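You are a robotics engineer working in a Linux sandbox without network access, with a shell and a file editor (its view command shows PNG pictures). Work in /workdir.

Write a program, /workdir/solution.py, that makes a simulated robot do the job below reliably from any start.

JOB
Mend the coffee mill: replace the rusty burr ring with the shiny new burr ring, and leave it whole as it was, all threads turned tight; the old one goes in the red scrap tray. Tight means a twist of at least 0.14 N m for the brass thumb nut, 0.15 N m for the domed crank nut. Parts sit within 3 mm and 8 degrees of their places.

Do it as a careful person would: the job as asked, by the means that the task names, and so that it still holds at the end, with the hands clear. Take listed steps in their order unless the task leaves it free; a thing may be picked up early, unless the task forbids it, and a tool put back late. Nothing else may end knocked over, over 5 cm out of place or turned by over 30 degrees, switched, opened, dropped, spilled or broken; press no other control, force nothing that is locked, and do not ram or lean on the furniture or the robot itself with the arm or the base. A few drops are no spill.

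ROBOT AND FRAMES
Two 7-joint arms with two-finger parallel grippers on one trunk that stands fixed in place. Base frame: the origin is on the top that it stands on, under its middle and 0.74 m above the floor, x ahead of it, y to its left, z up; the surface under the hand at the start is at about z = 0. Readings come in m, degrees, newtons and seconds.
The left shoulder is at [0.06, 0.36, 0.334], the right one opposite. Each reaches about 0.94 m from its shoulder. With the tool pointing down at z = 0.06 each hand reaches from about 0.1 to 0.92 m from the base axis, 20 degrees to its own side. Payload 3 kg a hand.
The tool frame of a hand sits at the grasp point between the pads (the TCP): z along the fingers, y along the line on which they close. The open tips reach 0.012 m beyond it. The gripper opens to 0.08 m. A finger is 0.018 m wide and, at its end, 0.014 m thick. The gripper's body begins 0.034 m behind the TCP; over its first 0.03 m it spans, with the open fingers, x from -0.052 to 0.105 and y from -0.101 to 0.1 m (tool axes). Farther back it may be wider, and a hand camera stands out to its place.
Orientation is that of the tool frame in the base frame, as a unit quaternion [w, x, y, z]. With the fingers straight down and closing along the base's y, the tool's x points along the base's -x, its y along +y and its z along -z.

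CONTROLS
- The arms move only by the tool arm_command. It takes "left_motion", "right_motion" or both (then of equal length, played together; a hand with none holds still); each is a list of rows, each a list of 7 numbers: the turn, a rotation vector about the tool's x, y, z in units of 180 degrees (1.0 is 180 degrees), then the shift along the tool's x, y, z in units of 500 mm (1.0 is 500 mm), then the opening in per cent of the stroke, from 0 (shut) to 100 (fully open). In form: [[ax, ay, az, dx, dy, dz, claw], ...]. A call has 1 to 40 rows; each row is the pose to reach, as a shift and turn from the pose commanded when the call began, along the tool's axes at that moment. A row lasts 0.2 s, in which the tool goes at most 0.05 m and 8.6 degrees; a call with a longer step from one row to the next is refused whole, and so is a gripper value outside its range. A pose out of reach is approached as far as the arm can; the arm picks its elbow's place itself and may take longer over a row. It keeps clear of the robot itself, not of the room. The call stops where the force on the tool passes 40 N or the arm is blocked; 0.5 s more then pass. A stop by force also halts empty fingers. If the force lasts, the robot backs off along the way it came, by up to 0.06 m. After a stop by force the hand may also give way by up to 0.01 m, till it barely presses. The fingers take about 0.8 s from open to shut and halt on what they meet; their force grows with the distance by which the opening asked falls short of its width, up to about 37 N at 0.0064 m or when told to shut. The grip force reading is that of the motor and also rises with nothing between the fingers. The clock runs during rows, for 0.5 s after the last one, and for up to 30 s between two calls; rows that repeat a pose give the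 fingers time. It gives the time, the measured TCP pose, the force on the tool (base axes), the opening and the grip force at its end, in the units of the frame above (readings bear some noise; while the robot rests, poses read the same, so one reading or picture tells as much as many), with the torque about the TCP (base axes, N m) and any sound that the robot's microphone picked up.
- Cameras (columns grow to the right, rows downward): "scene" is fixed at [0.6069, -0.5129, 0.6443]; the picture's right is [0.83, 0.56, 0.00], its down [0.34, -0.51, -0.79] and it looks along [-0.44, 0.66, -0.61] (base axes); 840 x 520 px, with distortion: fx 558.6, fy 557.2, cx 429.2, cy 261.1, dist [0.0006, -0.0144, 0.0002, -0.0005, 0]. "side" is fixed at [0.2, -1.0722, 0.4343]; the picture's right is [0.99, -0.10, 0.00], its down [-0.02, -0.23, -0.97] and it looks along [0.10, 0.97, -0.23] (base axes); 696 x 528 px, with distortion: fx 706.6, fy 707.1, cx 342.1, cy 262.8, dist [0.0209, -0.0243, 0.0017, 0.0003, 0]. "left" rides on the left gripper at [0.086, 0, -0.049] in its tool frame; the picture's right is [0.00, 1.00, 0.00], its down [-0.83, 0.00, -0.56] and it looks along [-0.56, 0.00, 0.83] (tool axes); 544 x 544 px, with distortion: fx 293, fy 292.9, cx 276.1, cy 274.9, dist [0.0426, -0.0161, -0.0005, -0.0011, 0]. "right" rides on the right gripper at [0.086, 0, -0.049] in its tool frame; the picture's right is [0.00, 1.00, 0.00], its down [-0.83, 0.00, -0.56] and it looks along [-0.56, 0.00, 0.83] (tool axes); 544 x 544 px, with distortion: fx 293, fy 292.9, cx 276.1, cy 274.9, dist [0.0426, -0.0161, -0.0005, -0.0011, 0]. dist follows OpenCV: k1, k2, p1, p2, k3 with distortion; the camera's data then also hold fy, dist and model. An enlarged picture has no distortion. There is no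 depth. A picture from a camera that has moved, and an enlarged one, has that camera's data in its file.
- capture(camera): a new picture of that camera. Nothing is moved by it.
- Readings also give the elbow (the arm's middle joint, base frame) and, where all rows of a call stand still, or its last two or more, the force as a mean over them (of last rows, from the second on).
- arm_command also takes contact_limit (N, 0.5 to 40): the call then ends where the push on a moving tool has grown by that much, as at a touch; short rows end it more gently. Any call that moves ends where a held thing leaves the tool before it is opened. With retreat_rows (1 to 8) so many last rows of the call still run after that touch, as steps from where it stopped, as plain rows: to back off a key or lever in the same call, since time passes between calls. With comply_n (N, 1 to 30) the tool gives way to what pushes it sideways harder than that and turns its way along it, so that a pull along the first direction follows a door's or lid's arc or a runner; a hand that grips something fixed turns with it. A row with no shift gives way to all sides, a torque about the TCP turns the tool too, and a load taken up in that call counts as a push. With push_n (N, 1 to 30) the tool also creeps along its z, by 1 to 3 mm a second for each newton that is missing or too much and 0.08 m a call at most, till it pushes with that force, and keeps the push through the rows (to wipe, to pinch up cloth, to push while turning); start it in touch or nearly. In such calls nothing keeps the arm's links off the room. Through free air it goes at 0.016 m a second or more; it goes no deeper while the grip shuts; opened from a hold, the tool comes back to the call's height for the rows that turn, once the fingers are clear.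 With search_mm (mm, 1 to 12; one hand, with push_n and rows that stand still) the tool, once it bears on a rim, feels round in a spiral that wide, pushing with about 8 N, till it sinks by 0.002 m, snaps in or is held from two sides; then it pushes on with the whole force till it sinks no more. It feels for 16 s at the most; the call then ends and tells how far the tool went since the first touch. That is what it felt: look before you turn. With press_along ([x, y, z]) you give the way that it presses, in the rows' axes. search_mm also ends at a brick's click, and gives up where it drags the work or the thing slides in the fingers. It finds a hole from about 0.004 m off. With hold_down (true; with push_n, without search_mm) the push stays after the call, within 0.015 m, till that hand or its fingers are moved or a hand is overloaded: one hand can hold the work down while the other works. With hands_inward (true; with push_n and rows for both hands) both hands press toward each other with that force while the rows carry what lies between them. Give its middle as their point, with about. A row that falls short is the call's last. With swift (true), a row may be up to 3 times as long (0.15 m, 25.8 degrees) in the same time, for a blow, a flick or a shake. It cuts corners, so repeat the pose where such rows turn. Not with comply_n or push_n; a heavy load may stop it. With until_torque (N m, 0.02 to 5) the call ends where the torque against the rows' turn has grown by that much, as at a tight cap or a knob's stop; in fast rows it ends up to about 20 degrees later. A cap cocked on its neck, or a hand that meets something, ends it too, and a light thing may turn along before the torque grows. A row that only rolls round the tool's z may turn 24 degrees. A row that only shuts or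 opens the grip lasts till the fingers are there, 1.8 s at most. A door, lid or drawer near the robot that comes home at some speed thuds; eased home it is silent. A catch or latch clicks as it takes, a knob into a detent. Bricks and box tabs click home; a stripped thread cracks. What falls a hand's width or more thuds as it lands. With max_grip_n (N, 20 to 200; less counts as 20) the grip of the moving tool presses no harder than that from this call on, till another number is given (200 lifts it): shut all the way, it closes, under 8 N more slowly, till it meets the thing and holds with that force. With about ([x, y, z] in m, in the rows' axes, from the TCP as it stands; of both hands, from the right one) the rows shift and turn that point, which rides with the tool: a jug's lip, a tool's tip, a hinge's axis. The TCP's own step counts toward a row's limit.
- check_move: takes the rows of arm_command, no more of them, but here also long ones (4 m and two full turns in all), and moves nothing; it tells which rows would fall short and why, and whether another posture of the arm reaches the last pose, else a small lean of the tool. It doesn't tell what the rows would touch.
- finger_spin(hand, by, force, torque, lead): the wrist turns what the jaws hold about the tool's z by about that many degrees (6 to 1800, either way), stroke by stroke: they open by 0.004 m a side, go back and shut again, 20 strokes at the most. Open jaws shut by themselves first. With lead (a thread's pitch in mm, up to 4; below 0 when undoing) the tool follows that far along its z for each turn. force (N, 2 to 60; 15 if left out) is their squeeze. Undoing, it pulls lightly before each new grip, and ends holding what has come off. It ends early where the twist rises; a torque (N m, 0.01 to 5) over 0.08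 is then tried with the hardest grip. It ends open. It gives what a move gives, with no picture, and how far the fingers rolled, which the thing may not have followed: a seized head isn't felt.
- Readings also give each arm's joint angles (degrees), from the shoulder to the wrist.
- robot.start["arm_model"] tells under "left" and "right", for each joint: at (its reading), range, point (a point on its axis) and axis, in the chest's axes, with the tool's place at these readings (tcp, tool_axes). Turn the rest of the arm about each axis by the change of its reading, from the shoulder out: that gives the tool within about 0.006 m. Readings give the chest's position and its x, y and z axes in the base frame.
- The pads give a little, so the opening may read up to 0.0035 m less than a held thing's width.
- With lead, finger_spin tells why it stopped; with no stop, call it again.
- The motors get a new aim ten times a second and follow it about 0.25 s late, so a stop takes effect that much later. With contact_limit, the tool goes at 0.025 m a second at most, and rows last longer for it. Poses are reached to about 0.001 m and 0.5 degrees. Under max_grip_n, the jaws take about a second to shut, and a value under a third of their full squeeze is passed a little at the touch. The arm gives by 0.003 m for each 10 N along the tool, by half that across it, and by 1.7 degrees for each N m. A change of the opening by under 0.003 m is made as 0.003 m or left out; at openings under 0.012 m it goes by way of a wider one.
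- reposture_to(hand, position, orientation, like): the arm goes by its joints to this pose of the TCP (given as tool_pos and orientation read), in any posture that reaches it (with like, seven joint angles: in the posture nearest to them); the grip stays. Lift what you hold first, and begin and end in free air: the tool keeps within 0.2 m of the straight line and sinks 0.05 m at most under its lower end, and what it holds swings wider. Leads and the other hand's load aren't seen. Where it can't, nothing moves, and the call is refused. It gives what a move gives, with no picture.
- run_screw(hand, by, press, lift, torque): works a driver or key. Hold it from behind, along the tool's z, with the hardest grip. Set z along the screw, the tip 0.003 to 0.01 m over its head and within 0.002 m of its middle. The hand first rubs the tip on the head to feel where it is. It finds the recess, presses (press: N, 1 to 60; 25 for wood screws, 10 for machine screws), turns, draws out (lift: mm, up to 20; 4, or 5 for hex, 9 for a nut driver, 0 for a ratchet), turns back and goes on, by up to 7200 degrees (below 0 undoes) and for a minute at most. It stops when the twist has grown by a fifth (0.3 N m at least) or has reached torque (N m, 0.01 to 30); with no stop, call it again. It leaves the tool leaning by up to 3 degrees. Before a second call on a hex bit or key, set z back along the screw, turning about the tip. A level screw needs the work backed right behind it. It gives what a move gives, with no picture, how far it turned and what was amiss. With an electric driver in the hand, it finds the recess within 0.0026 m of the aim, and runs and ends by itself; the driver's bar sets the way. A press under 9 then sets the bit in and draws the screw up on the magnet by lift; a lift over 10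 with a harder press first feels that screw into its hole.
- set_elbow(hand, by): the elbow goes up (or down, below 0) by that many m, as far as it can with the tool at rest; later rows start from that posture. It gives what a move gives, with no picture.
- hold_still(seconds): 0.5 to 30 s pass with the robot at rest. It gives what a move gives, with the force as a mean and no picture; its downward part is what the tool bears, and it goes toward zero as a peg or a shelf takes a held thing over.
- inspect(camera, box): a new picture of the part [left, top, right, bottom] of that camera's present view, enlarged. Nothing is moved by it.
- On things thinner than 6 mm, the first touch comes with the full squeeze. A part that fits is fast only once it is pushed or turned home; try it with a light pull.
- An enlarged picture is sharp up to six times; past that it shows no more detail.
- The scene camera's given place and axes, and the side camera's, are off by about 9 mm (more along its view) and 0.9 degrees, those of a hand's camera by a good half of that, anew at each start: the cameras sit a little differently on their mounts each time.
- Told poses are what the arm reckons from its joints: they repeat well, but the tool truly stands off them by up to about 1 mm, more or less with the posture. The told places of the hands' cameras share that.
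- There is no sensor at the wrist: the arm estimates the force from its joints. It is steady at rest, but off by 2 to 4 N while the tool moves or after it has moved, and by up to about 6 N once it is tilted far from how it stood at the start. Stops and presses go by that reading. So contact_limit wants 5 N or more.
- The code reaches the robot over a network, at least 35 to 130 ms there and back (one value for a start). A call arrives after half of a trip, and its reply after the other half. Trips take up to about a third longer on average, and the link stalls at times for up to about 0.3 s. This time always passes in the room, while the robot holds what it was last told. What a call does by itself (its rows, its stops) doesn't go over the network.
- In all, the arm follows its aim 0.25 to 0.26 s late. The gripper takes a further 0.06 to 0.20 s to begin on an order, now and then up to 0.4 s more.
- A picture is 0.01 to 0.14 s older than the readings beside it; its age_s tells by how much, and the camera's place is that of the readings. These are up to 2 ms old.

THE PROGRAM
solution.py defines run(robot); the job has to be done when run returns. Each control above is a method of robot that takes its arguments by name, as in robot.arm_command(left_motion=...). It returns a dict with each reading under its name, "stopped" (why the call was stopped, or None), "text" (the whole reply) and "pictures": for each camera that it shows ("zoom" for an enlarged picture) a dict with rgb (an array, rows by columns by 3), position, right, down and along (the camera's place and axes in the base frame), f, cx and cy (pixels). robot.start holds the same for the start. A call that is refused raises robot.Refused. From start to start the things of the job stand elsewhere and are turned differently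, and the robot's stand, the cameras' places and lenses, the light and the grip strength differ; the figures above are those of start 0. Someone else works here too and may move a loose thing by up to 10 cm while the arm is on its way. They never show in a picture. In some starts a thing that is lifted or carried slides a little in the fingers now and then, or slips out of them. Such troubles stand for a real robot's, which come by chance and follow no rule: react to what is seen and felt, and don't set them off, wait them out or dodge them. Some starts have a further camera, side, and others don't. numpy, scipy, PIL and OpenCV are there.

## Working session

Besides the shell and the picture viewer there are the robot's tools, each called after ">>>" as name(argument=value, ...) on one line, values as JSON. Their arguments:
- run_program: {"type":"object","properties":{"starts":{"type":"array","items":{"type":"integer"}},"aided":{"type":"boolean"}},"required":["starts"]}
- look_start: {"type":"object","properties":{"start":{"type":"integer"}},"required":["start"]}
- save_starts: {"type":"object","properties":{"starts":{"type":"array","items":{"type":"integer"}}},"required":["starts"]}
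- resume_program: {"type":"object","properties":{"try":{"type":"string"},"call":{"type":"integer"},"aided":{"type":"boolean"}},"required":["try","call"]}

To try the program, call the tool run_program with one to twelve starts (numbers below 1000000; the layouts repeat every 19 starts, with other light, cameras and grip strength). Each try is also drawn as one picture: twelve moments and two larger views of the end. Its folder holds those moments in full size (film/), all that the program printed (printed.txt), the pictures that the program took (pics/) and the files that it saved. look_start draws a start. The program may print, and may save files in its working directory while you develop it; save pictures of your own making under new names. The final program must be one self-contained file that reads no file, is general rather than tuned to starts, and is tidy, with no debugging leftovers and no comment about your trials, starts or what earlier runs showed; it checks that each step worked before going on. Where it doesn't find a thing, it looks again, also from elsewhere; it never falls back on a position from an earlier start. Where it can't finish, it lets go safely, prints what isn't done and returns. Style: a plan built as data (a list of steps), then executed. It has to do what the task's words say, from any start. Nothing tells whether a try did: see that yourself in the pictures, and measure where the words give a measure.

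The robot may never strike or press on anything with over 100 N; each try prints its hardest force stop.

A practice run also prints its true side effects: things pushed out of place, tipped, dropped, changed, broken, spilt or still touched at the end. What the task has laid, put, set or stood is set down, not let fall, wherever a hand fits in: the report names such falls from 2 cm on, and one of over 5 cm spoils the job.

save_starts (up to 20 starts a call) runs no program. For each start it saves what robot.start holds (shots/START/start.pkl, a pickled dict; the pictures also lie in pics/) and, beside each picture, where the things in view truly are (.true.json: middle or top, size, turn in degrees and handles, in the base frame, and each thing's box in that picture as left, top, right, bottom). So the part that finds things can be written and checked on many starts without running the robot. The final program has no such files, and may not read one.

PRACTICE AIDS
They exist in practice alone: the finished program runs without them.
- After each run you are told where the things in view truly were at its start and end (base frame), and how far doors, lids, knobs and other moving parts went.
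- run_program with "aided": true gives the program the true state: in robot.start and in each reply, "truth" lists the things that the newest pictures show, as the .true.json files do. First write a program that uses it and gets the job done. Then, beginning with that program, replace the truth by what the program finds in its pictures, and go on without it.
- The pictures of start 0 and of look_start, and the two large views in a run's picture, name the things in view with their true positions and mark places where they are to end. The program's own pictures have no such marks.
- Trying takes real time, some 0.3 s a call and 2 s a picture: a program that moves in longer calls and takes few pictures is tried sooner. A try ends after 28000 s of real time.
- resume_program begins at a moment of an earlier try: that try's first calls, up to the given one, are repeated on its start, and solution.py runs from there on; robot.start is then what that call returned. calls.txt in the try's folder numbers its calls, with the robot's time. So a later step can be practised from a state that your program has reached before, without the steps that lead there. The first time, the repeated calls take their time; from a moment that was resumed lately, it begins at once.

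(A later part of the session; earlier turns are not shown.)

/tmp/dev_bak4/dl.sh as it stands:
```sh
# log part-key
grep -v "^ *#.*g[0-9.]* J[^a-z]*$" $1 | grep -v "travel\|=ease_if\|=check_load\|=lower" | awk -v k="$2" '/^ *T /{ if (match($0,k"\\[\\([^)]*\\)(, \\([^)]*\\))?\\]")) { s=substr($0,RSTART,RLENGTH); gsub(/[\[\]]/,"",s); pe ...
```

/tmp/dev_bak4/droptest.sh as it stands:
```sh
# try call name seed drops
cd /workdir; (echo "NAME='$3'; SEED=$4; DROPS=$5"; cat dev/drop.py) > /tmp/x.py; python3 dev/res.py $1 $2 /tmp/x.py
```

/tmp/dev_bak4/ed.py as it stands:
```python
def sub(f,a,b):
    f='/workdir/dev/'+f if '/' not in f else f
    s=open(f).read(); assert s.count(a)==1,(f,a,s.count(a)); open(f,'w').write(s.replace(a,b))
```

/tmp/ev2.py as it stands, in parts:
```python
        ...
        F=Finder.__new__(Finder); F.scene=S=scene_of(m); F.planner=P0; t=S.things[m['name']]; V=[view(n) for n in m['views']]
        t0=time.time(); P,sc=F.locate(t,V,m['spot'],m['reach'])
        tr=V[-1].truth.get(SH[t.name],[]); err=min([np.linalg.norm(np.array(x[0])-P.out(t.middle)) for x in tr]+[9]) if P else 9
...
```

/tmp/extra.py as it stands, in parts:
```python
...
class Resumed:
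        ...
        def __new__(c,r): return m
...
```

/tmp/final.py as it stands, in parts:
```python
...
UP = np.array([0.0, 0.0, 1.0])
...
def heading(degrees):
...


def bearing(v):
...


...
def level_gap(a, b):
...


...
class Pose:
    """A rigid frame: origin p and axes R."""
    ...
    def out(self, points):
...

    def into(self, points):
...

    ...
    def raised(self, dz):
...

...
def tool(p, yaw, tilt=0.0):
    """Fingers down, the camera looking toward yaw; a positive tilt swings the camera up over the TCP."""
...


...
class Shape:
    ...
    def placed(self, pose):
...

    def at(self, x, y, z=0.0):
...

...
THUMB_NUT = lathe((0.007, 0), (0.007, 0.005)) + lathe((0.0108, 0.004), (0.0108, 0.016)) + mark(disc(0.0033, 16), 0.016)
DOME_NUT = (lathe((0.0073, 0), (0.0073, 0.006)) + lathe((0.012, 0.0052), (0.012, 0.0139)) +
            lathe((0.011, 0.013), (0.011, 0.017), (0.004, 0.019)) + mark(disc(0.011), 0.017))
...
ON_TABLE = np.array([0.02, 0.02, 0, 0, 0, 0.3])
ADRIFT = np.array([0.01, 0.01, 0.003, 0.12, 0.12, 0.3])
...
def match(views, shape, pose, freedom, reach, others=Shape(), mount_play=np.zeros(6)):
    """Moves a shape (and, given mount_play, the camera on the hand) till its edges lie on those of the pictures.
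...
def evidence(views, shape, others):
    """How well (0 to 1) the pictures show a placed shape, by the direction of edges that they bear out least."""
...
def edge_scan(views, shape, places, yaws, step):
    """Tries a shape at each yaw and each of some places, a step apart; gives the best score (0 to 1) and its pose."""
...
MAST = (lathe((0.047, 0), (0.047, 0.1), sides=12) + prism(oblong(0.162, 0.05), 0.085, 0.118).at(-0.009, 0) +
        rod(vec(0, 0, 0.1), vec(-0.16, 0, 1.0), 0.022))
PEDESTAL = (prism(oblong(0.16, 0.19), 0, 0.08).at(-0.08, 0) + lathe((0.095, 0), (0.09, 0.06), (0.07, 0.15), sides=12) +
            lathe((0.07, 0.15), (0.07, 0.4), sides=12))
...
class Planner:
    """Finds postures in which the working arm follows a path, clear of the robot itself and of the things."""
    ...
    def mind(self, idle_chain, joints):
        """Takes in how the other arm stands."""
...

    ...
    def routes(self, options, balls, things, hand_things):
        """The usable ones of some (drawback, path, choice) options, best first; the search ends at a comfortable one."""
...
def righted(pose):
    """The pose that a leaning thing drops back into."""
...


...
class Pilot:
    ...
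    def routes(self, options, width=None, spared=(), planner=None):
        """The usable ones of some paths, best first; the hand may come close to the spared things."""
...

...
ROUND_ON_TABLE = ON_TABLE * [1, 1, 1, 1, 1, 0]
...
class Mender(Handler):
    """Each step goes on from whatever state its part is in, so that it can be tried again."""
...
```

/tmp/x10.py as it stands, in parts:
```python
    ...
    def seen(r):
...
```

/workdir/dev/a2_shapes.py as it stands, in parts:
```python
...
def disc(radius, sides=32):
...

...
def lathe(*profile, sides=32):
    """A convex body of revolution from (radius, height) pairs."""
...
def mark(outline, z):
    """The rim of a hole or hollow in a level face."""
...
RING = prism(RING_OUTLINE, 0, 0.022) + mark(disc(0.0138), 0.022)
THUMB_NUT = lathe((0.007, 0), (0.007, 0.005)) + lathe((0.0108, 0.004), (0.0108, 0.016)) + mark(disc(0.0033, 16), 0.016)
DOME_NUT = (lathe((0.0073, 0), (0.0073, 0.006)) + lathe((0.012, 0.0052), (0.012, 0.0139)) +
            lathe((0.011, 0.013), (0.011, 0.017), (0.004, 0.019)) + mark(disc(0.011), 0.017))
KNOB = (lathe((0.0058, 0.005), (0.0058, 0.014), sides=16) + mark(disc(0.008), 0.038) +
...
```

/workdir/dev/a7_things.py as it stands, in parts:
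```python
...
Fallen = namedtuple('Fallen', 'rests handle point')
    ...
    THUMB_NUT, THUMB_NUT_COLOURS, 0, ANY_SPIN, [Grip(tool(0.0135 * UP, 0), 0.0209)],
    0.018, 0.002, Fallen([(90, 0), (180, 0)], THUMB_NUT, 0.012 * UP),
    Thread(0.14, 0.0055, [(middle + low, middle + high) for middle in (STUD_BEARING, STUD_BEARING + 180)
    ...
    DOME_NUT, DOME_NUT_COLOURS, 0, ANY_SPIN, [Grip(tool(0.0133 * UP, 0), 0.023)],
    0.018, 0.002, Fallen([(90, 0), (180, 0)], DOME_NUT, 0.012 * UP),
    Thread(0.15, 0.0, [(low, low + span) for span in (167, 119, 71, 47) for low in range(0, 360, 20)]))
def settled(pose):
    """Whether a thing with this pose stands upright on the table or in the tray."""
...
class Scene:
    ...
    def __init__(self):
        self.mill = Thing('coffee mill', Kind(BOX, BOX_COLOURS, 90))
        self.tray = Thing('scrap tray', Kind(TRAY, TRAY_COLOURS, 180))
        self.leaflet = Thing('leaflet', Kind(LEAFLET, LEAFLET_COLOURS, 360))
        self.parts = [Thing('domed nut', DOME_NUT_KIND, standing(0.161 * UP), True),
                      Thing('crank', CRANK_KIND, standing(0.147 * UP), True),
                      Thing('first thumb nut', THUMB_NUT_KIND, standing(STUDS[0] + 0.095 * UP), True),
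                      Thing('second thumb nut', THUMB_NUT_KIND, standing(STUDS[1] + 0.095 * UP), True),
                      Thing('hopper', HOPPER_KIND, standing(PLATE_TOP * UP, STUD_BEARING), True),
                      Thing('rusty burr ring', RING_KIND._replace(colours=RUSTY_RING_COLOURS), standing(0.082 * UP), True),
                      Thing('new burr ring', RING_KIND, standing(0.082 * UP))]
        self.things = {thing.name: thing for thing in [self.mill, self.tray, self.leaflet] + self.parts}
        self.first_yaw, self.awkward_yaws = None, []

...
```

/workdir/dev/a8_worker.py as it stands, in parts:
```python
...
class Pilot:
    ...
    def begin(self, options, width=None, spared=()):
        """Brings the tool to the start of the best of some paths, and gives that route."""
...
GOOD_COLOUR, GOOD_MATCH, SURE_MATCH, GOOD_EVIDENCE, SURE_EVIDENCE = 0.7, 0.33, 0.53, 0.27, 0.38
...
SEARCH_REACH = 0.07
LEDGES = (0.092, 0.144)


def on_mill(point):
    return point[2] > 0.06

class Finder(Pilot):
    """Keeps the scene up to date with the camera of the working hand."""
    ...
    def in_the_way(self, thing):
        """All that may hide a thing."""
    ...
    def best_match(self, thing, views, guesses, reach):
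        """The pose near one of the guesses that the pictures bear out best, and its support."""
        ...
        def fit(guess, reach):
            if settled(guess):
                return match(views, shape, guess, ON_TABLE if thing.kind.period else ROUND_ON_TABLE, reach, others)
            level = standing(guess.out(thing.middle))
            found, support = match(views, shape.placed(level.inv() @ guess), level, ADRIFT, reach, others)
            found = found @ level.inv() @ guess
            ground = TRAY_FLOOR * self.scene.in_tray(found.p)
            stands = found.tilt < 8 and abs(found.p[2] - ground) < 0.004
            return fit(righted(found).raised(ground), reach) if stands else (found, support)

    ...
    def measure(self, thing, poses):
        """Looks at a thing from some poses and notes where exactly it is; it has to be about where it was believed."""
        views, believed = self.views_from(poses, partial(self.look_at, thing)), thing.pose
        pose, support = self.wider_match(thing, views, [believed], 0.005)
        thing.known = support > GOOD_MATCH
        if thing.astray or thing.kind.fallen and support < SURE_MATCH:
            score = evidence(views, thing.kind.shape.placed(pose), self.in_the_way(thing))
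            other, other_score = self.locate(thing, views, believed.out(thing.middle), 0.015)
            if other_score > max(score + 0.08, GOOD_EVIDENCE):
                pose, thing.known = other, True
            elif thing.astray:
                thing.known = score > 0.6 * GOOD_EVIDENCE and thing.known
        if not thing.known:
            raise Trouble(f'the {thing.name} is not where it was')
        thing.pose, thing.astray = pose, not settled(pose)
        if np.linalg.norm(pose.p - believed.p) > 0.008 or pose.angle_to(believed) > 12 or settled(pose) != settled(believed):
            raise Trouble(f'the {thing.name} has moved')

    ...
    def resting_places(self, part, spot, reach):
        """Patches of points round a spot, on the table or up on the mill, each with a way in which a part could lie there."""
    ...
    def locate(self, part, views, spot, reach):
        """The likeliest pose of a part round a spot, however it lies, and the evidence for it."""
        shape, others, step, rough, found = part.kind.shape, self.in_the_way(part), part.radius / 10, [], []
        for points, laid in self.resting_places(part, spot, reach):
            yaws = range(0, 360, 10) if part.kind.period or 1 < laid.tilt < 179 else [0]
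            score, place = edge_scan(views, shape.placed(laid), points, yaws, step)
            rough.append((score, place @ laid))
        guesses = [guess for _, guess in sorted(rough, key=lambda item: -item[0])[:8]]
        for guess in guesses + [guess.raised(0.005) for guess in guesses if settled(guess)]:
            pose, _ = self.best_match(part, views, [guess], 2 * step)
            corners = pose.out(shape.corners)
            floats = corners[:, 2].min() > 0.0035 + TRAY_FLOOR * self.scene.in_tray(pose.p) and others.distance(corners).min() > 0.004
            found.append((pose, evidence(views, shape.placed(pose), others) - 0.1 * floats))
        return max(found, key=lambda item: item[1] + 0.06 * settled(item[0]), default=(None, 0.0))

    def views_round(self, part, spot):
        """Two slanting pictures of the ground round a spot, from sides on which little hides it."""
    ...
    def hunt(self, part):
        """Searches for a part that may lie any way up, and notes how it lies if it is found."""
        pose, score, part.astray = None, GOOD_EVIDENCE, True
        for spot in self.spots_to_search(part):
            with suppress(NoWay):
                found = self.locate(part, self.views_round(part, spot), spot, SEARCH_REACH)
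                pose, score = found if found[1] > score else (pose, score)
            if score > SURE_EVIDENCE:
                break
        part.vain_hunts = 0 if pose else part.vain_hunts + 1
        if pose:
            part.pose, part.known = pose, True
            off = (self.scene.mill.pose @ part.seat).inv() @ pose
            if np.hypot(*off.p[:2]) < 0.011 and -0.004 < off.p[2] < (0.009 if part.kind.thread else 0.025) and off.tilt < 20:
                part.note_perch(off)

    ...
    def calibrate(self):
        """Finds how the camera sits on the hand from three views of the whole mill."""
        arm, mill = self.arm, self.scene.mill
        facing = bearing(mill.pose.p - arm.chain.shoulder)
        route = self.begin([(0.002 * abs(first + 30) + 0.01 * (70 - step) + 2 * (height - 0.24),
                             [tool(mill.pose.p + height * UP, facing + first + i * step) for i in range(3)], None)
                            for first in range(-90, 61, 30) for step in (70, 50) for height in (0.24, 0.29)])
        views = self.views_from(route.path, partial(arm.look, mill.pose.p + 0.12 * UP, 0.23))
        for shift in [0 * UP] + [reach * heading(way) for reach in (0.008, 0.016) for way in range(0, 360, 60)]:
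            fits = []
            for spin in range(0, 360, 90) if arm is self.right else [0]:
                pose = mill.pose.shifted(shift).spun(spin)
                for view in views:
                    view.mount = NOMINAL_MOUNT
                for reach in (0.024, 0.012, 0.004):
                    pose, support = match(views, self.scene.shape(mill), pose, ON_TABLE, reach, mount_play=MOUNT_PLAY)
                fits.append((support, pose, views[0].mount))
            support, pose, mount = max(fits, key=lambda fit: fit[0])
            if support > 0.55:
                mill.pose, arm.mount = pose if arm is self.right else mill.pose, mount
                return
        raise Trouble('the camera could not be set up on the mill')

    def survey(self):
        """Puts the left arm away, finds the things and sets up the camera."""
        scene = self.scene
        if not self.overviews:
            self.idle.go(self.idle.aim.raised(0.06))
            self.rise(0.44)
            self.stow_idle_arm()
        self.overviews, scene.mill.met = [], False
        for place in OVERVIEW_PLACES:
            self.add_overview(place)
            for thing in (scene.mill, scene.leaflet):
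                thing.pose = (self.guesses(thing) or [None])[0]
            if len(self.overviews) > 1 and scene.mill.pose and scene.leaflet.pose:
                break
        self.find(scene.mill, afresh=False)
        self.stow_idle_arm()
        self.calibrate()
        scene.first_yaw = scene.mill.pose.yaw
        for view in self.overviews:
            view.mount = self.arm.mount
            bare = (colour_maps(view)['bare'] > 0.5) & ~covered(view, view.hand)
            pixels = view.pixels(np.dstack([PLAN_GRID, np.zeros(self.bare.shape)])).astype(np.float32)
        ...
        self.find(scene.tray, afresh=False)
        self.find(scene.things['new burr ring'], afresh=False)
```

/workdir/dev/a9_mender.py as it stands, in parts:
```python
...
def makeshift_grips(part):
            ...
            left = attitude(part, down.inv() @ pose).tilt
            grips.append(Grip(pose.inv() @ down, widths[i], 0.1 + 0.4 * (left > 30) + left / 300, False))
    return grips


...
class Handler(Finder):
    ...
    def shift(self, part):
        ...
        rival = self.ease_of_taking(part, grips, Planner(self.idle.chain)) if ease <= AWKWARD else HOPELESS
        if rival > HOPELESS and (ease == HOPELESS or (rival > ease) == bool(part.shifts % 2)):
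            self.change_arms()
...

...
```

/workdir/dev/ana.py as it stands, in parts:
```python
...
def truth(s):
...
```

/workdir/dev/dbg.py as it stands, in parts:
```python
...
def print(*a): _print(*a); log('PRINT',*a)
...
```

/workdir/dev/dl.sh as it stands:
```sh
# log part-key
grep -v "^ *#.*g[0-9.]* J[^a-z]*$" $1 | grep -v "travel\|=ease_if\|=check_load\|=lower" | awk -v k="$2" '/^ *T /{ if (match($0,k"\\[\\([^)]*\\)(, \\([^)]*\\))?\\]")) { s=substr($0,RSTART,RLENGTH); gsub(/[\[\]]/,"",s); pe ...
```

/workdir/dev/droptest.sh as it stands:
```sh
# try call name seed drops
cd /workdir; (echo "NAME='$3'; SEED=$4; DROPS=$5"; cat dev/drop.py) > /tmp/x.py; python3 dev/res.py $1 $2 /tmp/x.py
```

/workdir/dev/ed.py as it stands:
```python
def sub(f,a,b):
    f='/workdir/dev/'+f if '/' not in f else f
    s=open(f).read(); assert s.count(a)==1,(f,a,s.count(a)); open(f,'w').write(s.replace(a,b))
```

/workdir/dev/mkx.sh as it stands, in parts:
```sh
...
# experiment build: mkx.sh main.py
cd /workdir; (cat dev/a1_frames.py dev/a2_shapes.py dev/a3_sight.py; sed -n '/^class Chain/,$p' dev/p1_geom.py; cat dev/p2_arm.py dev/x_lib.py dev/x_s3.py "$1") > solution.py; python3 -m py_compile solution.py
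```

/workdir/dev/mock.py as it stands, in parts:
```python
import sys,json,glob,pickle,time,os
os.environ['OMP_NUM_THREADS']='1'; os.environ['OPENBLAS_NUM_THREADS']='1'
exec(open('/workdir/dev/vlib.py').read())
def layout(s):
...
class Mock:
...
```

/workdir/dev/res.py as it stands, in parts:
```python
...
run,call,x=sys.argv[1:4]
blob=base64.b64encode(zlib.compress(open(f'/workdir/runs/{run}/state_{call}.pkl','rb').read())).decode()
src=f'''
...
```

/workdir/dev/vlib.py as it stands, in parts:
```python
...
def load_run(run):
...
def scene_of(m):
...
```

```bash
cd /workdir; python3 - <<'E'
exec(open('/workdir/dev/ed.py').read())
sub('a7_things.py',"Fallen([(90, 0), (180, 0)], THUMB_NUT","Fallen([(45, 0), (90, 0), (180, 0)], THUMB_NUT")
sub('a7_things.py',"Fallen([(90, 0), (180, 0)], DOME_NUT","Fallen([(48, 0), (90, 0), (180, 0)], DOME_NUT")
sub('a8_worker.py',"level, ADRIFT, reach, others)","level, ADRIFT if len(views) > 1 else ON_TABLE, reach, others)")
E
cat > /tmp/t2.py <<'E'
# all hypotheses in locate, with evidence and support
import sys,os
os.environ['OMP_NUM_THREADS']='1'
exec(open('/workdir/dev/vlib.py').read())
SH={'new burr ring':'new','rusty burr ring':'rusty','hopper':'hopper','crank':'crank','first thumb nut':'thumb','second thumb nut':'thumb','domed nut':'dome'}
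class P0:
    body=MAST; own_pedestal=PEDESTAL.at(0.06,-0.36)
def hyps(self, part, views, spot, reach):
    shape, others, step, rough, found = part.kind.shape, self.in_the_way(part), part.radius / 10, [], []
    for points, laid in self.resting_places(part, spot, reach):
        yaws = range(0, 360, 10) if part.kind.period or 1 < laid.tilt < 179 else [0]
        score, place = edge_scan(views, shape.placed(laid), points, yaws, step)
        rough.append((score, place @ laid))
    guesses = [guess for _, guess in sorted(rough, key=lambda item: -item[0])[:8]]
    for guess in guesses + [guess.raised(0.005) for guess in guesses if settled(guess)]:
        pose, s = self.best_match(part, views, [guess], 2 * step)
        found.append((evidence(views, shape.placed(pose), others),s,pose))
    return sorted(found,key=lambda f:-f[0]-f[1])
for run in sys.argv[1:]:
    D,view=load_run('/workdir/runs/'+run)
    ms=[m for m in D['matches'] if m['kind']=='locate']; k=0
    for m in ms:
        F=Finder.__new__(Finder); F.scene=S=scene_of(m); F.planner=P0; t=S.things[m['name']]; V=[view(n) for n in m['views']]
        tr=V[-1].truth.get(SH[t.name],[]); tr=min(tr,key=lambda x:level_gap(x[0],m['spot']),default=None)
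        if not tr or level_gap(tr[0],m['spot'])>m['reach']: continue
        k+=1
        if k>int(os.environ.get('K',14)): break
        H=hyps(F,t,V,m['spot'],m['reach']); seen=set(); out=[]
        for e,s,P in H:
            key=round(P.tilt/20)
            if key not in seen: seen.add(key); out.append(f"[{P.tilt:.0f} d{1000*np.linalg.norm(P.out(t.middle)-tr[0]):.0f} e{e:.2f} s{s:.2f}]")
        print(run,m['views'],SH[t.name],'true',tr[2],' '.join(out[:4]),flush=True)
E
python3 /tmp/t2.py 050_start68
```

```text
050_start68 [52, 54] thumb true 180 [178 d1 e0.71 s0.74] [0 d3 e0.41 s0.45] [81 d4 e0.37 s0.47] [52 d4 e0.35 s0.42]
050_start68 [69] thumb true 180 [0 d3 e0.65 s0.70] [180 d1 e0.45 s0.63] [45 d4 e0.30 s0.43] [90 d6 e0.34 s0.39]
050_start68 [93, 95] thumb true 180 [179 d1 e0.69 s0.75] [0 d2 e0.74 s0.50] [81 d5 e0.42 s0.46] [34 d4 e0.36 s0.50]
050_start68 [101, 103] thumb true 180 [180 d2 e0.71 s0.78] [0 d1 e0.67 s0.46] [41 d3 e0.33 s0.37] [93 d2 e0.32 s0.36]
050_start68 [125, 127] thumb true 90 [90 d1 e0.69 s0.76] [88 d3 e0.53 s0.64] [43 d1 e0.44 s0.44] [175 d3 e0.31 s0.46]
050_start68 [133] thumb true 90 [90 d4 e0.51 s0.57] [180 d4 e0.36 s0.40] [0 d2 e0.26 s0.34] [45 d2 e0.25 s0.27]
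050_start68 [157, 159] thumb true 0 [0 d1 e0.87 s0.82] [179 d4 e0.57 s0.57] [90 d4 e0.41 s0.48] [53 d2 e0.41 s0.44]
050_start68 [165, 167] thumb true 0 [0 d1 e0.61 s0.75] [87 d5 e0.36 s0.41] [57 d3 e0.28 s0.41]
050_start68 [219, 221] thumb true 90 [90 d1 e0.66 s0.74] [45 d3 e0.41 s0.50] [174 d2 e0.29 s0.40] [10 d4 e0.28 s0.39]
050_start68 [227] thumb true 90 [90 d0 e0.54 s0.69] [45 d5 e0.35 s0.42] [180 d4 e0.35 s0.41]
050_start68 [251, 253] thumb true 44 [45 d1 e0.82 s0.80] [12 d3 e0.29 s0.40] [88 d3 e0.31 s0.32] [172 d4 e0.24 s0.33]
050_start68 [274, 276] thumb true 44 [45 d1 e0.79 s0.80] [10 d3 e0.29 s0.37] [84 d3 e0.28 s0.37] [178 d5 e0.25 s0.29]
050_start68 [314, 316] thumb true 0 [5 d15 e0.18 s0.29] [49 d90 e0.02 s0.37] [88 d19 e0.07 s0.20] [93 d76 e0.07 s0.19]
050_start68 [330, 332] thumb true 44 [45 d1 e0.46 s0.81] [92 d3 e0.28 s0.34] [15 d3 e0.27 s0.34] [82 d3 e0.23 s0.34]
```

```bash
cd /workdir; python3 - <<'E'
exec(open('/workdir/dev/ed.py').read())
sub('a2_shapes.py',"""THUMB_NUT = lathe((0.007, 0), (0.007, 0.005)) + lathe((0.0108, 0.004), (0.0108, 0.016)) + mark(disc(0.0033, 16), 0.016)
""","""THUMB_NUT = (lathe((0.007, 0), (0.007, 0.005)) + lathe((0.0108, 0.004), (0.0108, 0.016)) +
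             mark(disc(0.0033, 16), 0) + mark(disc(0.0033, 16), 0.016))
""")
sub('a2_shapes.py',"(0.004, 0.019)) + mark(disc(0.011), 0.017))","(0.004, 0.019)) + mark(disc(0.0033, 16), 0) + mark(disc(0.011), 0.017))")
sub('a8_worker.py',"""        if thing.astray or thing.kind.fallen and support < SURE_MATCH:
            score = evidence(views, thing.kind.shape.placed(pose), self.in_the_way(thing))
            other, other_score = self.locate(thing, views, believed.out(thing.middle), 0.015)
            if other_score > max(score + 0.08, GOOD_EVIDENCE):
                pose, thing.known = other, True
""","""        if thing.kind.fallen and support < SURE_MATCH:
            score = evidence(views, thing.kind.shape.placed(pose), self.in_the_way(thing))
            other = self.locate(thing, views, believed.out(thing.middle), 0.015)
            if other.score > GOOD_EVIDENCE and other.score + other.support > score + support + 0.15:
                pose, thing.known = other.pose, True
""")
sub('a8_worker.py',"""            pose, _ = self.best_match(part, views, [guess], 2 * step)""","""            pose, support = self.best_match(part, views, [guess], 2 * step)""")
sub('a8_worker.py',"""            found.append((pose, evidence(views, shape.placed(pose), others) - 0.1 * floats))
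        return max(found, key=lambda item: item[1] + 0.06 * settled(item[0]), default=(None, 0.0))""",
"""            found.append(Sighting(pose, evidence(views, shape.placed(pose), others) - 0.1 * floats, support))
        return max(found, key=lambda seen: seen.score + seen.support + 0.08 * settled(seen.pose), default=Sighting(None, 0.0, 0.0))""")
sub('a8_worker.py',"""        \"\"\"The likeliest pose of a part round a spot, however it lies, and the evidence for it.\"\"\"""","""        \"\"\"The likeliest sighting of a part round a spot, however it lies.\"\"\"""")
sub('a8_worker.py',"""                found = self.locate(part, self.views_round(part, spot), spot, SEARCH_REACH)
                pose, score = found if found[1] > score else (pose, score)""","""                seen = self.locate(part, self.views_round(part, spot), spot, SEARCH_REACH)
                pose, score = (seen.pose, seen.score) if seen.score > score else (pose, score)""")
sub('a8_worker.py',"""LEDGES = (0.092, 0.144)
""","""LEDGES = (0.092, 0.144)

# score: the evidence of each picture by itself; support: how well all of them agree on the pose
Sighting = namedtuple('Sighting', 'pose score support')
""")
sub('a9_mender.py',"0.1 + 0.4 * (left > 30) + left / 300, False))","0.1 + 0.5 * (left > max(30, pose.tilt - 61)) + left / 300, False))")
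sub('a9_mender.py',"(rival > ease) == bool(part.shifts % 2)","(rival > ease + 0.15) == bool(part.shifts % 2)")
E
sed -i 's/P,sc=F.locate/P,sc,_=F.locate/' /tmp/ev2.py
grep -n "locate" dev/mock.py | head; K=5 python3 /tmp/t2.py 050_start68; grep -c "=locate" runs/04[3-9]*/log.txt | grep -v ":0"
```

```text
53:    Mender.locate=lambda s,p,v,spot,r:(righted(p.pose),0.7)
050_start68 [52, 54] thumb true 180 [179 d1 e0.71 s0.74] [81 d4 e0.38 s0.47] [0 d3 e0.38 s0.45] [52 d4 e0.36 s0.43]
050_start68 [69] thumb true 180 [0 d3 e0.64 s0.70] [180 d1 e0.49 s0.56] [90 d6 e0.32 s0.45] [45 d4 e0.30 s0.44]
050_start68 [93, 95] thumb true 180 [179 d1 e0.75 s0.79] [0 d2 e0.42 s0.51] [81 d4 e0.40 s0.47] [50 d3 e0.36 s0.49]
050_start68 [101, 103] thumb true 180 [179 d1 e0.70 s0.77] [0 d1 e0.67 s0.48] [89 d2 e0.35 s0.40] [42 d3 e0.33 s0.36]
050_start68 [125, 127] thumb true 90 [90 d1 e0.71 s0.75] [89 d3 e0.54 s0.63] [49 d2 e0.45 s0.58] [177 d4 e0.32 s0.41]
runs/045_start49/log.txt:1
runs/045_start53/log.txt:1
runs/045_start60/log.txt:147
runs/045_start67/log.txt:6
runs/046_start5/log.txt:4
runs/046_start50/log.txt:6
runs/046_start53/log.txt:2
runs/046_start6/log.txt:3
runs/046_start60/log.txt:82
runs/047_start60/log.txt:4
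runs/047_start68/log.txt:3
runs/047_start71/log.txt:7
```

```bash
cd /workdir; cat dev/mock.py; cat dev/mockall.sh
```

```text
import sys,json,glob,pickle,time,os
os.environ['OMP_NUM_THREADS']='1'; os.environ['OPENBLAS_NUM_THREADS']='1'
exec(open('/workdir/dev/vlib.py').read())
def layout(s):
    T={}
    for f in glob.glob(f'/workdir/shots/{s}/pics/*.true.json'):
        for t in json.load(open(f))['things']: T.setdefault(t['name'],t)
    return {'coffee mill':tpose(T['coffee mill box']),'scrap tray':tpose(T['scrap']),'leaflet':tpose(T['leaflet'])@Pose((0,-0.0965,0)),'new burr ring':tpose(T['shiny new burr ring'])}
class Mock:
    class Refused(Exception): pass
    def __init__(s,n):
        s.start=pickle.load(open(f'/workdir/shots/{n}/start.pkl','rb')); s.st=dict(s.start); s.t=0; s.W=0.02; s.pics=0
        s.K={h:Chain(s.start,h) for h in('left','right')}; s.q={h:np.radians(s.start[h+'_joint angles'])[None] for h in s.K}
        s.aim={h:Pose(*[x[0] for x in s.K[h].forward(s.q[h])[:2]]) for h in s.K}; s.minslack=99
    def reply(s,h,stop=None):
        P=s.aim[h]; x,y,z,w=Rotation.from_matrix(P.R).as_quat(); s.st.update({h+'_tool_pos':P.p,h+'_orientation':[w,x,y,z],h+'_joint angles':np.degrees(s.q[h][0]),'stopped':None,'text':stop or ''}); return s.st
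    def arm_command(s,contact_limit=None,push_n=0,search_mm=0,press_along=0,**k):
        (key,rows),=k.items(); h=key[:-7]; a=s.aim[h]; assert 1<=len(rows)<=40
        for r in rows:
            P=a.nudged(np.r_[np.array(r[3:6])*.5,np.array(r[:3])*np.pi]); d=s.aim[h].inv()@P
            assert np.linalg.norm(d.p)<=0.05 and s.aim[h].angle_to(P)<=(24 if np.abs(np.r_[d.p[:2],d.R[:2,2]]).max()<1e-6 else 8.6),(d.p,s.aim[h].angle_to(P))
            q,ok=s.K[h].solve(P,s.q[h],15)
            if not ok[0]: print('     OUT OF REACH',P.p.round(3),round(P.yaw),np.degrees(s.q[h]).round()); return s.reply(h,'out of reach')
            s.q[h]=q; s.aim[h]=P; s.t+=0.2; s.st[h+'_gripper_width']=r[6]*0.0008 or s.W
        s.t+=0.6; return s.reply(h)
    def check_move(s,**k): return {'text':''}
    def reposture_to(s,hand,position,orientation,like):
        w,x,y,z=orientation; s.aim[hand]=Pose(position,Rotation.from_quat([x,y,z,w]).as_matrix()); s.q[hand]=np.radians(like)[None]; s.t+=3.5; return s.reply(hand)
    def inspect(s,camera,box):
        assert min(box)>=0 and max(box)<=544; s.pics+=1
        c=s.aim[camera]@NOMINAL_MOUNT
        return {'pictures':{'zoom':dict(rgb=np.full((544,544,3),150,np.uint8),f=293,cx=272,cy=272,position=c.p,right=c.R[:,0],down=c.R[:,1],along=c.R[:,2])}}
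def trial(n,L,verbose=False):
    R=Mock(n); g=globals(); merits=[]; parks=[]; rooms=[]; highs=[]
    def fake(views,shape,pose,*a,**k):
        for v in views: v.mount=Pose(NOMINAL_MOUNT.p,NOMINAL_MOUNT.R)
        return pose,0.7
    g['match']=fake; g['evidence']=lambda *a:0.7
    Mender.guesses=lambda s,t,*a:[L[t.name]]
    Mender.best_match=lambda s,t,v,gs,r:(gs[0],0.7)
    def close_on(s,part,grip,pose): R.W=grip.width; return _close(s,part,grip,pose)
    def travel(s,route):
        merits.append((round(float(route.merit),2),s.arm.side[0]+' '+cur[0]))
        if verbose: print('    ',s.arm.side[0],cur[0],round(route.merit,2),route.path[-1].p.round(3),round(route.path[-1].yaw),np.degrees(route.posture).round())
        return _travel(s,route)
    def swing(s,goal,j):
        if s is M.arm and M.load: highs.append((cur[0],round(float(max(goal.p[2],s.aim.p[2])),2)))
        if s is M.arm: rooms.append((round(float(M.planner.swing_room(s.joints,j,M.balls(),M.scene.bulk())),3),round(float(M.planner.swing_room(s.joints,j,M.balls(),Shape())),3),cur[0]))
        return _swing(s,goal,j)
    Mender.close_on=close_on; Mender.travel=travel; Arm.swing=swing
    Arm.resists=lambda s,t:True
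    yaws=iter([0,-9,3,-3,0]*3); Mender.confirm=lambda s,p,l:(_confirm(s,p,l),standing(0*UP,next(yaws) if p.name=='crank' else 0))[1]
    Mender.locate=lambda s,p,v,spot,r:(righted(p.pose),0.7)
    def turned(s,w):
        r=_turned(s,w); turns.append((w,round(float(r),2))); return r
    turns=[]; Mender.ease_if_turned=turned
    def eot(s,*a):
        r=_eot(s,*a)
        if verbose: print('       ease',a[0].name,len(a),round(float(r),2))
        return r
    Mender.ease_of_taking=eot
    M=Mender(R); cur=['']; t0=time.time()
    for words,action,name in PLAN:
        cur[0]=f'{words.split()[0]} {name}'
        try: M.get_ready(); action(M,*[M.scene.things[name]] if name else [])
        except Trouble as e: print('FAIL',n,cur[0],e); __import__('traceback').print_exc(); break
        if name and action is Mender.lay_aside: parks.append(M.scene.things[name].pose.p[:2].round(2).tolist())
        if action is Mender.survey: M.bare&=(PLAN_GRID[...,1]>{6:-0.42,11:-0.42,17:-0.42,5:-0.46}.get(n,-0.56))
    print(n,f'sim {R.t:.0f}s cpu {time.time()-t0:.0f}s pics {R.pics} swings {len(merits)} left {sum(m[1][0]=="l" for m in merits)}',sorted(merits)[:3],min(rooms),turns,'\n     HIGH',[h for h in highs if h[1]>0.27],'\n     PARK',parks,flush=True); return M
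_eot=Mender.ease_of_taking; _confirm=Mender.confirm; _turned=Mender.ease_if_turned; _close=Mender.close_on; _travel=Mender.travel; _swing=Arm.swing
if __name__=='__main__':
    for n in map(int,sys.argv[1].split(',')): trial(n,layout(n),len(sys.argv)>2)
cd /workdir; (python3 dev/mock.py 0,1,2,3,4,5,6,7,8,9 > /tmp/m1.txt 2>&1 &  python3 dev/mock.py 10,11,12,13,14,15,16,17,18 > /tmp/m2.txt 2>&1; wait); cat /tmp/m1.txt /tmp/m2.txt | cut -c1-330
```

```bash
cd /workdir; cat > /tmp/t3.py <<'E'
import sys,os
os.environ['OMP_NUM_THREADS']='1'
exec(open('/workdir/dev/vlib.py').read())
def thumb(r=0.0108,rb=0.007,lo=0.004,hi=0.016,h=0.0033): return lathe((rb, 0), (rb, lo+0.001)) + lathe((r, lo), (r, hi)) + mark(disc(h, 16), 0) + mark(disc(h, 16), hi)
cases=[]
for run in ['050_start68','047_start60','047_start69','046_start5','047_start71']:
    D,view=load_run('/workdir/runs/'+run)
    ms=[m for m in D['matches'] if 'thumb' in m['name'] and m['support']>0.6 and m['kind'] in('best','hand')][:9]
    for m in ms:
        V=[view(n) for n in m['views']]; P=Pose(*m['pose'])
        if m['kind']=='hand': P=V[0].tool@P
        elif P.tilt>1: continue
        cases.append((m['kind']+str(len(V)),V,P))
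print(len(cases))
def score(sh):
    out={}
    for k,V,P in cases:
        p,s=match(V,sh,P,ROUND_ON_TABLE if k[0]=='b' else np.array([0.002,0.002,0.002,0.05,0.05,0]),0.002); out.setdefault(k,[]).append(s)
    return {k:round(float(np.mean(v)),3) for k,v in sorted(out.items())}
for r in (0.0106,0.0108,0.0109,0.011,0.0111,0.0112): print('r',r,score(thumb(r=r)))
for h in (0.0029,0.0031,0.0035): print('h',h,score(thumb(h=h)))
for lo in (0.0035,0.0045): print('lo',lo,score(thumb(lo=lo)))
E
python3 /tmp/t3.py
```

```text
43
r 0.0106 {'best1': 0.608, 'best2': 0.607, 'hand1': 0.806}
r 0.0108 {'best1': 0.716, 'best2': 0.671, 'hand1': 0.818}
r 0.0109 {'best1': 0.763, 'best2': 0.69, 'hand1': 0.826}
r 0.011 {'best1': 0.82, 'best2': 0.675, 'hand1': 0.815}
r 0.0111 {'best1': 0.853, 'best2': 0.634, 'hand1': 0.816}
r 0.0112 {'best1': 0.771, 'best2': 0.59, 'hand1': 0.799}
h 0.0029 {'best1': 0.661, 'best2': 0.657, 'hand1': 0.747}
h 0.0031 {'best1': 0.682, 'best2': 0.676, 'hand1': 0.808}
h 0.0035 {'best1': 0.72, 'best2': 0.665, 'hand1': 0.824}
lo 0.0035 {'best1': 0.735, 'best2': 0.648, 'hand1': 0.756}
lo 0.0045 {'best1': 0.667, 'best2': 0.652, 'hand1': 0.784}
```

```bash
cd /workdir; cat > /tmp/t3.py <<'E'
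import sys,os
os.environ['OMP_NUM_THREADS']='1'
exec(open('/workdir/dev/vlib.py').read())
def thumb(r=0.0108,rb=0.007,lo=0.004,hi=0.016,h=0.0033): return lathe((rb, 0), (rb, lo+0.001)) + lathe((r, lo), (r, hi)) + mark(disc(h, 16), 0) + mark(disc(h, 16), hi)
def dome(r=0.012,r2=0.011,lo=0.0052,hi=0.0139,z2=0.017,top=0.019): return (lathe((0.0073, 0), (0.0073, 0.006)) + lathe((r, lo), (r, hi)) +lathe((r2, 0.013), (r2, z2), (0.004, top)) + mark(disc(r2), z2))
def cases_of(key):
  cases=[]
  for run in ['047_start68','047_start60','047_start69','046_start5','047_start71','046_start53']:
    D,view=load_run('/workdir/runs/'+run)
    ms=[m for m in D['matches'] if key in m['name'] and m['support']>0.45 and m['kind'] in('best','hand')][:7]
    for m in ms:
        V=[view(n) for n in m['views']]; P=Pose(*m['pose'])
        if m['kind']=='hand': P=V[0].tool@P
        elif P.tilt>1: continue
        cases.append((m['kind']+str(len(V)),V,P))
  return cases
def score(sh,z0):
    out={}; offs=[]
    for k,V,P in cases:
        p,s=match(V,sh,P,ROUND_ON_TABLE if k[0]=='b' else np.array([0.002,0.002,0.002,0.01,0.01,0]),0.002); out.setdefault(k,[]).append(s)
        if k[0]=='h': offs.append(V[0].tool.into(p.p)-[0,0,z0])
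    return {k:round(float(np.mean(v)),3) for k,v in sorted(out.items())},(np.median(offs,0)*1000).round(2)
cases=cases_of('thumb')
for r in (0.0108,0.011): print('r',r,score(thumb(r=r,h=0.0034),0.0135))
cases=cases_of('dome'); print(len(cases))
for k,vs in dict(r=(0.0118,0.012,0.0122,0.0124),r2=(0.0106,0.0108,0.0112),lo=(0.0046,0.0058),hi=(0.0133,0.0145),z2=(0.0164,0.0176)).items():
    for v in vs: print(k,v,score(dome(**{k:v}),0.0133))
E
python3 /tmp/t3.py
```

```text
r 0.0108 ({'best1': 0.736, 'best2': 0.598, 'hand1': 0.828}, array([-0.22,  0.13, -0.95]))
r 0.011 ({'best1': 0.815, 'best2': 0.611, 'hand1': 0.831}, array([-0.69,  0.12, -0.56]))
36
r 0.0118 ({'best1': 0.695, 'best2': 0.659, 'hand1': 0.744}, array([-0.14,  0.08, -0.13]))
r 0.012 ({'best1': 0.737, 'best2': 0.693, 'hand1': 0.774}, array([-0.58,  0.08,  0.08]))
r 0.0122 ({'best1': 0.728, 'best2': 0.693, 'hand1': 0.807}, array([-0.99,  0.08,  0.22]))
r 0.0124 ({'best1': 0.658, 'best2': 0.62, 'hand1': 0.805}, array([-1.19,  0.08,  0.3 ]))
r2 0.0106 ({'best1': 0.441, 'best2': 0.437, 'hand1': 0.71}, array([ 1.08,  0.11, -0.97]))
r2 0.0108 ({'best1': 0.699, 'best2': 0.586, 'hand1': 0.77}, array([-0.1 ,  0.08, -0.35]))
r2 0.0112 ({'best1': 0.732, 'best2': 0.624, 'hand1': 0.771}, array([-1.28,  0.08,  0.47]))
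lo 0.0046 ({'best1': 0.693, 'best2': 0.653, 'hand1': 0.766}, array([-0.99,  0.07,  0.22]))
lo 0.0058 ({'best1': 0.71, 'best2': 0.68, 'hand1': 0.705}, array([-0.2 ,  0.08, -0.16]))
hi 0.0133 ({'best1': 0.739, 'best2': 0.696, 'hand1': 0.764}, array([-0.74,  0.07,  0.13]))
hi 0.0145 ({'best1': 0.71, 'best2': 0.66, 'hand1': 0.692}, array([-0.62,  0.08,  0.07]))
z2 0.0164 ({'best1': 0.657, 'best2': 0.518, 'hand1': 0.669}, array([ 0.17,  0.08, -0.9 ]))
z2 0.0176 ({'best1': 0.692, 'best2': 0.653, 'hand1': 0.737}, array([-1.17,  0.08,  0.88]))
```

```bash
cd /workdir; python3 - <<'E'
exec(open('/workdir/dev/ed.py').read())
sub('a2_shapes.py',"""lathe((0.0108, 0.004), (0.0108, 0.016)) +
             mark(disc(0.0033, 16), 0) + mark(disc(0.0033, 16), 0.016))""","""lathe((0.011, 0.004), (0.011, 0.016)) +
             mark(disc(0.0034, 16), 0) + mark(disc(0.0034, 16), 0.016))""")
sub('a2_shapes.py',"mark(disc(0.0033, 16), 0) + mark(disc(0.011), 0.017))","mark(disc(0.0034, 16), 0) + mark(disc(0.011), 0.017))")
sub('mock.py',"(righted(p.pose),0.7)","Sighting(righted(p.pose),0.7,0.7)")
E
K=5 python3 /tmp/t2.py 050_start68
cat > /tmp/t4.py <<'E'
import sys
sys.argv=['x']; __name__='y'
exec(open('/workdir/dev/mock.py').read())
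for n in range(19):
    R=Mock(n); M=Mender(R); L=layout(n)
    for k,v in L.items(): M.scene.things[k].pose=v; M.scene.things[k].known=True
    M.planner=Planner(M.left.chain); M.planner.mind(M.right.chain,np.radians([-140,25,0,50,0,95,0])); mill=M.scene.mill
    facing = bearing(mill.pose.p - M.left.chain.shoulder)
    def opts(firsts,steps,heights,aheads): return [(0.002 * abs(first + 30) + 0.01 * (70 - step) + 2 * (height - 0.24)+4*ah,[tool(mill.pose.p + height * UP+ah*heading(facing), facing + first + i * step) for i in range(3)], (first,step,height,ah)) for first in firsts for step in steps for height in heights for ah in aheads]
    a=M.routes(opts(range(-90, 61, 30),(70,50),(0.24,0.29),(0,))); b=M.routes(opts(range(-90, 61, 30),(70,50,35),(0.24,0.29),(0,0.07)))
    print(n,mill.pose.p.round(2),round(level_gap(mill.pose.p,M.left.chain.shoulder),2),[(round(r.merit,2),r.choice) for r in a[:1]],[(round(r.merit,2),r.choice) for r in b[:1]])
E
python3 /tmp/t4.py
```

```text
050_start68 [52, 54] thumb true 180 [179 d1 e0.64 s0.73] [0 d3 e0.53 s0.44] [81 d2 e0.41 s0.48] [44 d4 e0.30 s0.37]
050_start68 [69] thumb true 180 [180 d1 e0.66 s0.69] [0 d3 e0.55 s0.63] [45 d4 e0.36 s0.58] [90 d6 e0.33 s0.35]
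050_start68 [93, 95] thumb true 180 [179 d1 e0.67 s0.73] [0 d2 e0.48 s0.43] [82 d5 e0.36 s0.43] [46 d4 e0.33 s0.44]
050_start68 [101, 103] thumb true 180 [180 d1 e0.79 s0.79] [0 d1 e0.51 s0.39] [81 d2 e0.39 s0.46] [46 d1 e0.32 s0.38]
050_start68 [125, 127] thumb true 90 [90 d1 e0.66 s0.77] [88 d3 e0.57 s0.62] [49 d2 e0.40 s0.53] [175 d3 e0.34 s0.45]
0 [0.24 0.2  0.  ] 0.24 [(np.float64(1.04), (-30, 70, 0.29, 0))] [(np.float64(1.38), (-30, 70, 0.29, 0.07))]
1 [0.21 0.13 0.  ] 0.28 [(np.float64(1.33), (-30, 70, 0.29, 0))] [(np.float64(1.53), (-30, 70, 0.24, 0.07))]
2 [0.4  0.04 0.  ] 0.46 [(np.float64(1.94), (-60, 70, 0.24, 0))] [(np.float64(1.94), (-60, 70, 0.24, 0))]
3 [0.28 0.17 0.  ] 0.29 [(np.float64(1.42), (-30, 70, 0.29, 0))] [(np.float64(1.65), (-30, 70, 0.24, 0.07))]
4 [0.21 0.02 0.  ] 0.37 [(np.float64(2.0), (-30, 70, 0.24, 0))] [(np.float64(2.0), (-30, 70, 0.24, 0))]
5 [0.13 0.1  0.  ] 0.27 [(np.float64(1.26), (-30, 70, 0.29, 0))] [(np.float64(1.62), (-30, 70, 0.29, 0.07))]
6 [0.27 0.17 0.  ] 0.28 [(np.float64(1.39), (-30, 70, 0.29, 0))] [(np.float64(1.61), (-30, 70, 0.24, 0.07))]
7 [0.36 0.21 0.  ] 0.34 [(np.float64(1.89), (-30, 70, 0.29, 0))] [(np.float64(1.89), (-30, 70, 0.29, 0))]
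8 [0.26 0.1  0.  ] 0.32 [(np.float64(1.77), (-30, 70, 0.29, 0))] [(np.float64(1.77), (-30, 70, 0.29, 0))]
9 [0.18 0.12 0.  ] 0.27 [(np.float64(1.27), (-30, 70, 0.29, 0))] [(np.float64(1.62), (-30, 70, 0.29, 0.07))]
10 [0.14 0.15 0.  ] 0.22 [(np.float64(0.58), (-30, 50, 0.29, 0))] [(np.float64(1.21), (-30, 70, 0.29, 0.07))]
11 [0.27 0.34 0.  ] 0.21 [] [(np.float64(1.1), (-30, 70, 0.29, 0.07))]
12 [0.18 0.18 0.  ] 0.21 [] [(np.float64(1.12), (-30, 70, 0.29, 0.07))]
13 [0.19 0.12 0.  ] 0.27 [(np.float64(1.27), (-30, 70, 0.29, 0))] [(np.float64(1.62), (-30, 70, 0.29, 0.07))]
14 [0.17 0.03 0.  ] 0.35 [(np.float64(1.86), (-30, 70, 0.24, 0))] [(np.float64(1.86), (-30, 70, 0.24, 0))]
15 [0.16 0.18 0.  ] 0.2 [] [(np.float64(1.03), (-30, 70, 0.29, 0.07))]
16 [0.2  0.12 0.  ] 0.28 [(np.float64(1.34), (-30, 70, 0.29, 0))] [(np.float64(1.54), (-30, 70, 0.24, 0.07))]
17 [0.35 0.2  0.  ] 0.33 [(np.float64(1.85), (-30, 70, 0.29, 0))] [(np.float64(1.85), (-30, 70, 0.29, 0))]
18 [0.22 0.08 0.  ] 0.33 [(np.float64(1.78), (-30, 70, 0.29, 0))] [(np.float64(1.78), (-30, 70, 0.29, 0))]
```

```bash
cd /workdir; python3 - <<'E'
exec(open('/workdir/dev/ed.py').read())
sub('a8_worker.py',"""        route = self.begin([(0.002 * abs(first + 30) + 0.01 * (70 - step) + 2 * (height - 0.24),
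                             [tool(mill.pose.p + height * UP, facing + first + i * step) for i in range(3)], None)
                            for first in range(-90, 61, 30) for step in (70, 50) for height in (0.24, 0.29)])""",
"""        route = self.begin([(0.002 * abs(first + 30) + 0.01 * (70 - step) + 2 * (height - 0.24) + 10 * beyond,
                             [tool(mill.pose.p + height * UP + beyond * heading(facing), facing + first + i * step) for i in range(3)], None)
                            for first, step, height, beyond in product(range(-90, 61, 30), (70, 50), (0.24, 0.29), (0, 0.07))])""")
E
bash dev/droptest.sh 047_start68 311 'first thumb nut' 5 '[(0.1,20,0.26),(0.3,60,0.2),(0.75,15,0.26),(0.0,40,0.1),(1.0,10,0.24),(0.2,0,0.26)]'
```

```text
2054 solution.py
```

>>> resume_program(try="047_start68", call=311, aided=true)

```text
start 68: the program ran to its end; ended at 840 s after 136 calls; force stops 0; side effects: none; picture: runs/051_start68/film.png
truly, at the start (base frame, m): coffee mill box middle [0.271, 0.345, 0.087], turned -133.0 degrees; grounds drawer middle [0.26, 0.356, 0.031], turned -133.0 degrees; shiny new burr ring middle [0.381, 0.139, 0.011], turned 0.0 degrees; copper hopper middle [0.271, 0.345, 0.118], turned -88.0 degrees; mill crank middle [0.244, 0.316, 0.166], turned -133.0 degrees; brass thumb nut middle [0.274, 0.277, 0.103], turned -133.0 degrees; brass thumb nut middle [0.269, 0.413, 0.103], turned -133.0 degrees; domed crank nut middle [0.271, 0.345, 0.171], turned -133.0 degrees; rusty burr ring middle [0.271, 0.345, 0.093], turned -133.0 degrees; scrap top [0.168, 0.023, 0.004], turned -121.0 degrees; leaflet middle [0.562, 0.236, 0.133], turned -94.0 degrees
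truly, at the end (base frame, m): coffee mill box middle [0.271, 0.344, 0.087], turned -131.0 degrees; shiny new burr ring middle [0.27, 0.344, 0.093], turned -131.0 degrees; copper hopper middle [0.271, 0.344, 0.118], turned -86.0 degrees; brass thumb nut middle [0.256, 0.285, 0.099], turned -83.0 degrees; brass thumb nut middle [0.294, 0.031, 0.008], turned 166.0 degrees; domed crank nut middle [0.328, -0.021, 0.01], turned 117.0 degrees; rusty burr ring middle [0.167, 0.02, 0.015], turned -121.0 degrees; scrap top [0.168, 0.023, 0.004], turned -121.0 degrees; leaflet middle [0.562, 0.236, 0.133], turned -94.0 degrees
RESULT 0 True attempts 0 calls 0 14 11s
RESULT 1 True attempts 0 calls 23 68 65s
RESULT 2 True attempts 0 calls 78 100 29s
RESULT 3 False attempts 7 calls 109 133 45s
```

```bash
cd /workdir; bash dev/dl.sh runs/051_start68/log.txt thumb | cut -c1-170 | tail -60
```

```text
  find first thumb nut 
  hunt first thumb nut 
      T thumb(0.256, 0.285, 0.099, -83.0, 4), (0.294, 0.031, 0.008, 166.0, 0)
  =locate first thumb nut at [0.27  0.344 0.11 ] (0.2565,0.2843,0.0908|5.2,3.5) mid [0.2561 0.2842 0.0988] ([115, 117], (0.71)) 9s
  shift first thumb nut 
  =ease_of_taking first thumb nut 144 grips -9.00 0
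  =ease_of_taking first thumb nut 144 grips -9.00 1
  pick_up first thumb nut 
PRINT the hand finds no way there
  recover  
  =ease_of_taking first thumb nut 144 grips -9.00 0
  shift first thumb nut 
  =ease_of_taking first thumb nut 144 grips -9.00 0
  =ease_of_taking first thumb nut 144 grips -9.00 1
  pick_up first thumb nut 
PRINT the hand finds no way there
  recover  
  =ease_of_taking first thumb nut 144 grips -9.00 0
  shift first thumb nut 
  =ease_of_taking first thumb nut 144 grips -9.00 0
  =ease_of_taking first thumb nut 144 grips -9.00 1
  pick_up first thumb nut 
PRINT the hand finds no way there
  recover  
  =ease_of_taking first thumb nut 144 grips -9.00 0
  shift first thumb nut 
  =ease_of_taking first thumb nut 144 grips -9.00 0
  =ease_of_taking first thumb nut 144 grips -9.00 1
  pick_up first thumb nut 
PRINT the hand finds no way there
  recover  
  shift first thumb nut 
  =ease_of_taking first thumb nut 144 grips -9.00 0
  =ease_of_taking first thumb nut 144 grips -9.00 1
  pick_up first thumb nut 
PRINT the hand finds no way there
  recover  
  shift first thumb nut 
  =ease_of_taking first thumb nut 144 grips -9.00 0
  =ease_of_taking first thumb nut 144 grips -9.00 1
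  pick_up first thumb nut 
PRINT the hand finds no way there
  recover  
    #129 t833.4 Rarm6 p[0.3104, 0.3427, 0.4216] F[-1.0, -0.8, -0.4] Tz-0.13 w0.0797 g0.0  right hand out of reach, approached as far as the arm can: r
  shift first thumb nut 
  =ease_of_taking first thumb nut 144 grips -9.00 0
  =ease_of_taking first thumb nut 144 grips -9.00 1
  pick_up first thumb nut 
PRINT the hand finds no way there
  recover  
    #131 t836.5 Rarm6 p[0.3097, 0.3414, 0.4238] F[-0.8, -1.2, -1.2] Tz0.08 w0.0797 g0.0  right hand out of reach, approached as far as the arm can: ro
  shift first thumb nut 
  =ease_of_taking first thumb nut 144 grips -9.00 0
  =ease_of_taking first thumb nut 144 grips -9.00 1
  pick_up first thumb nut 
PRINT the hand finds no way there
  recover  
    #133 t839.5 Rarm6 p[0.3089, 0.3405, 0.4271] F[0.1, -1.0, -1.9] Tz0.04 w0.0797 g0.1  right hand out of reach, approached as far as the arm can: row
PRINT RESULT 3 False attempts 7 calls 109 133 45s
END 839.5 133
```

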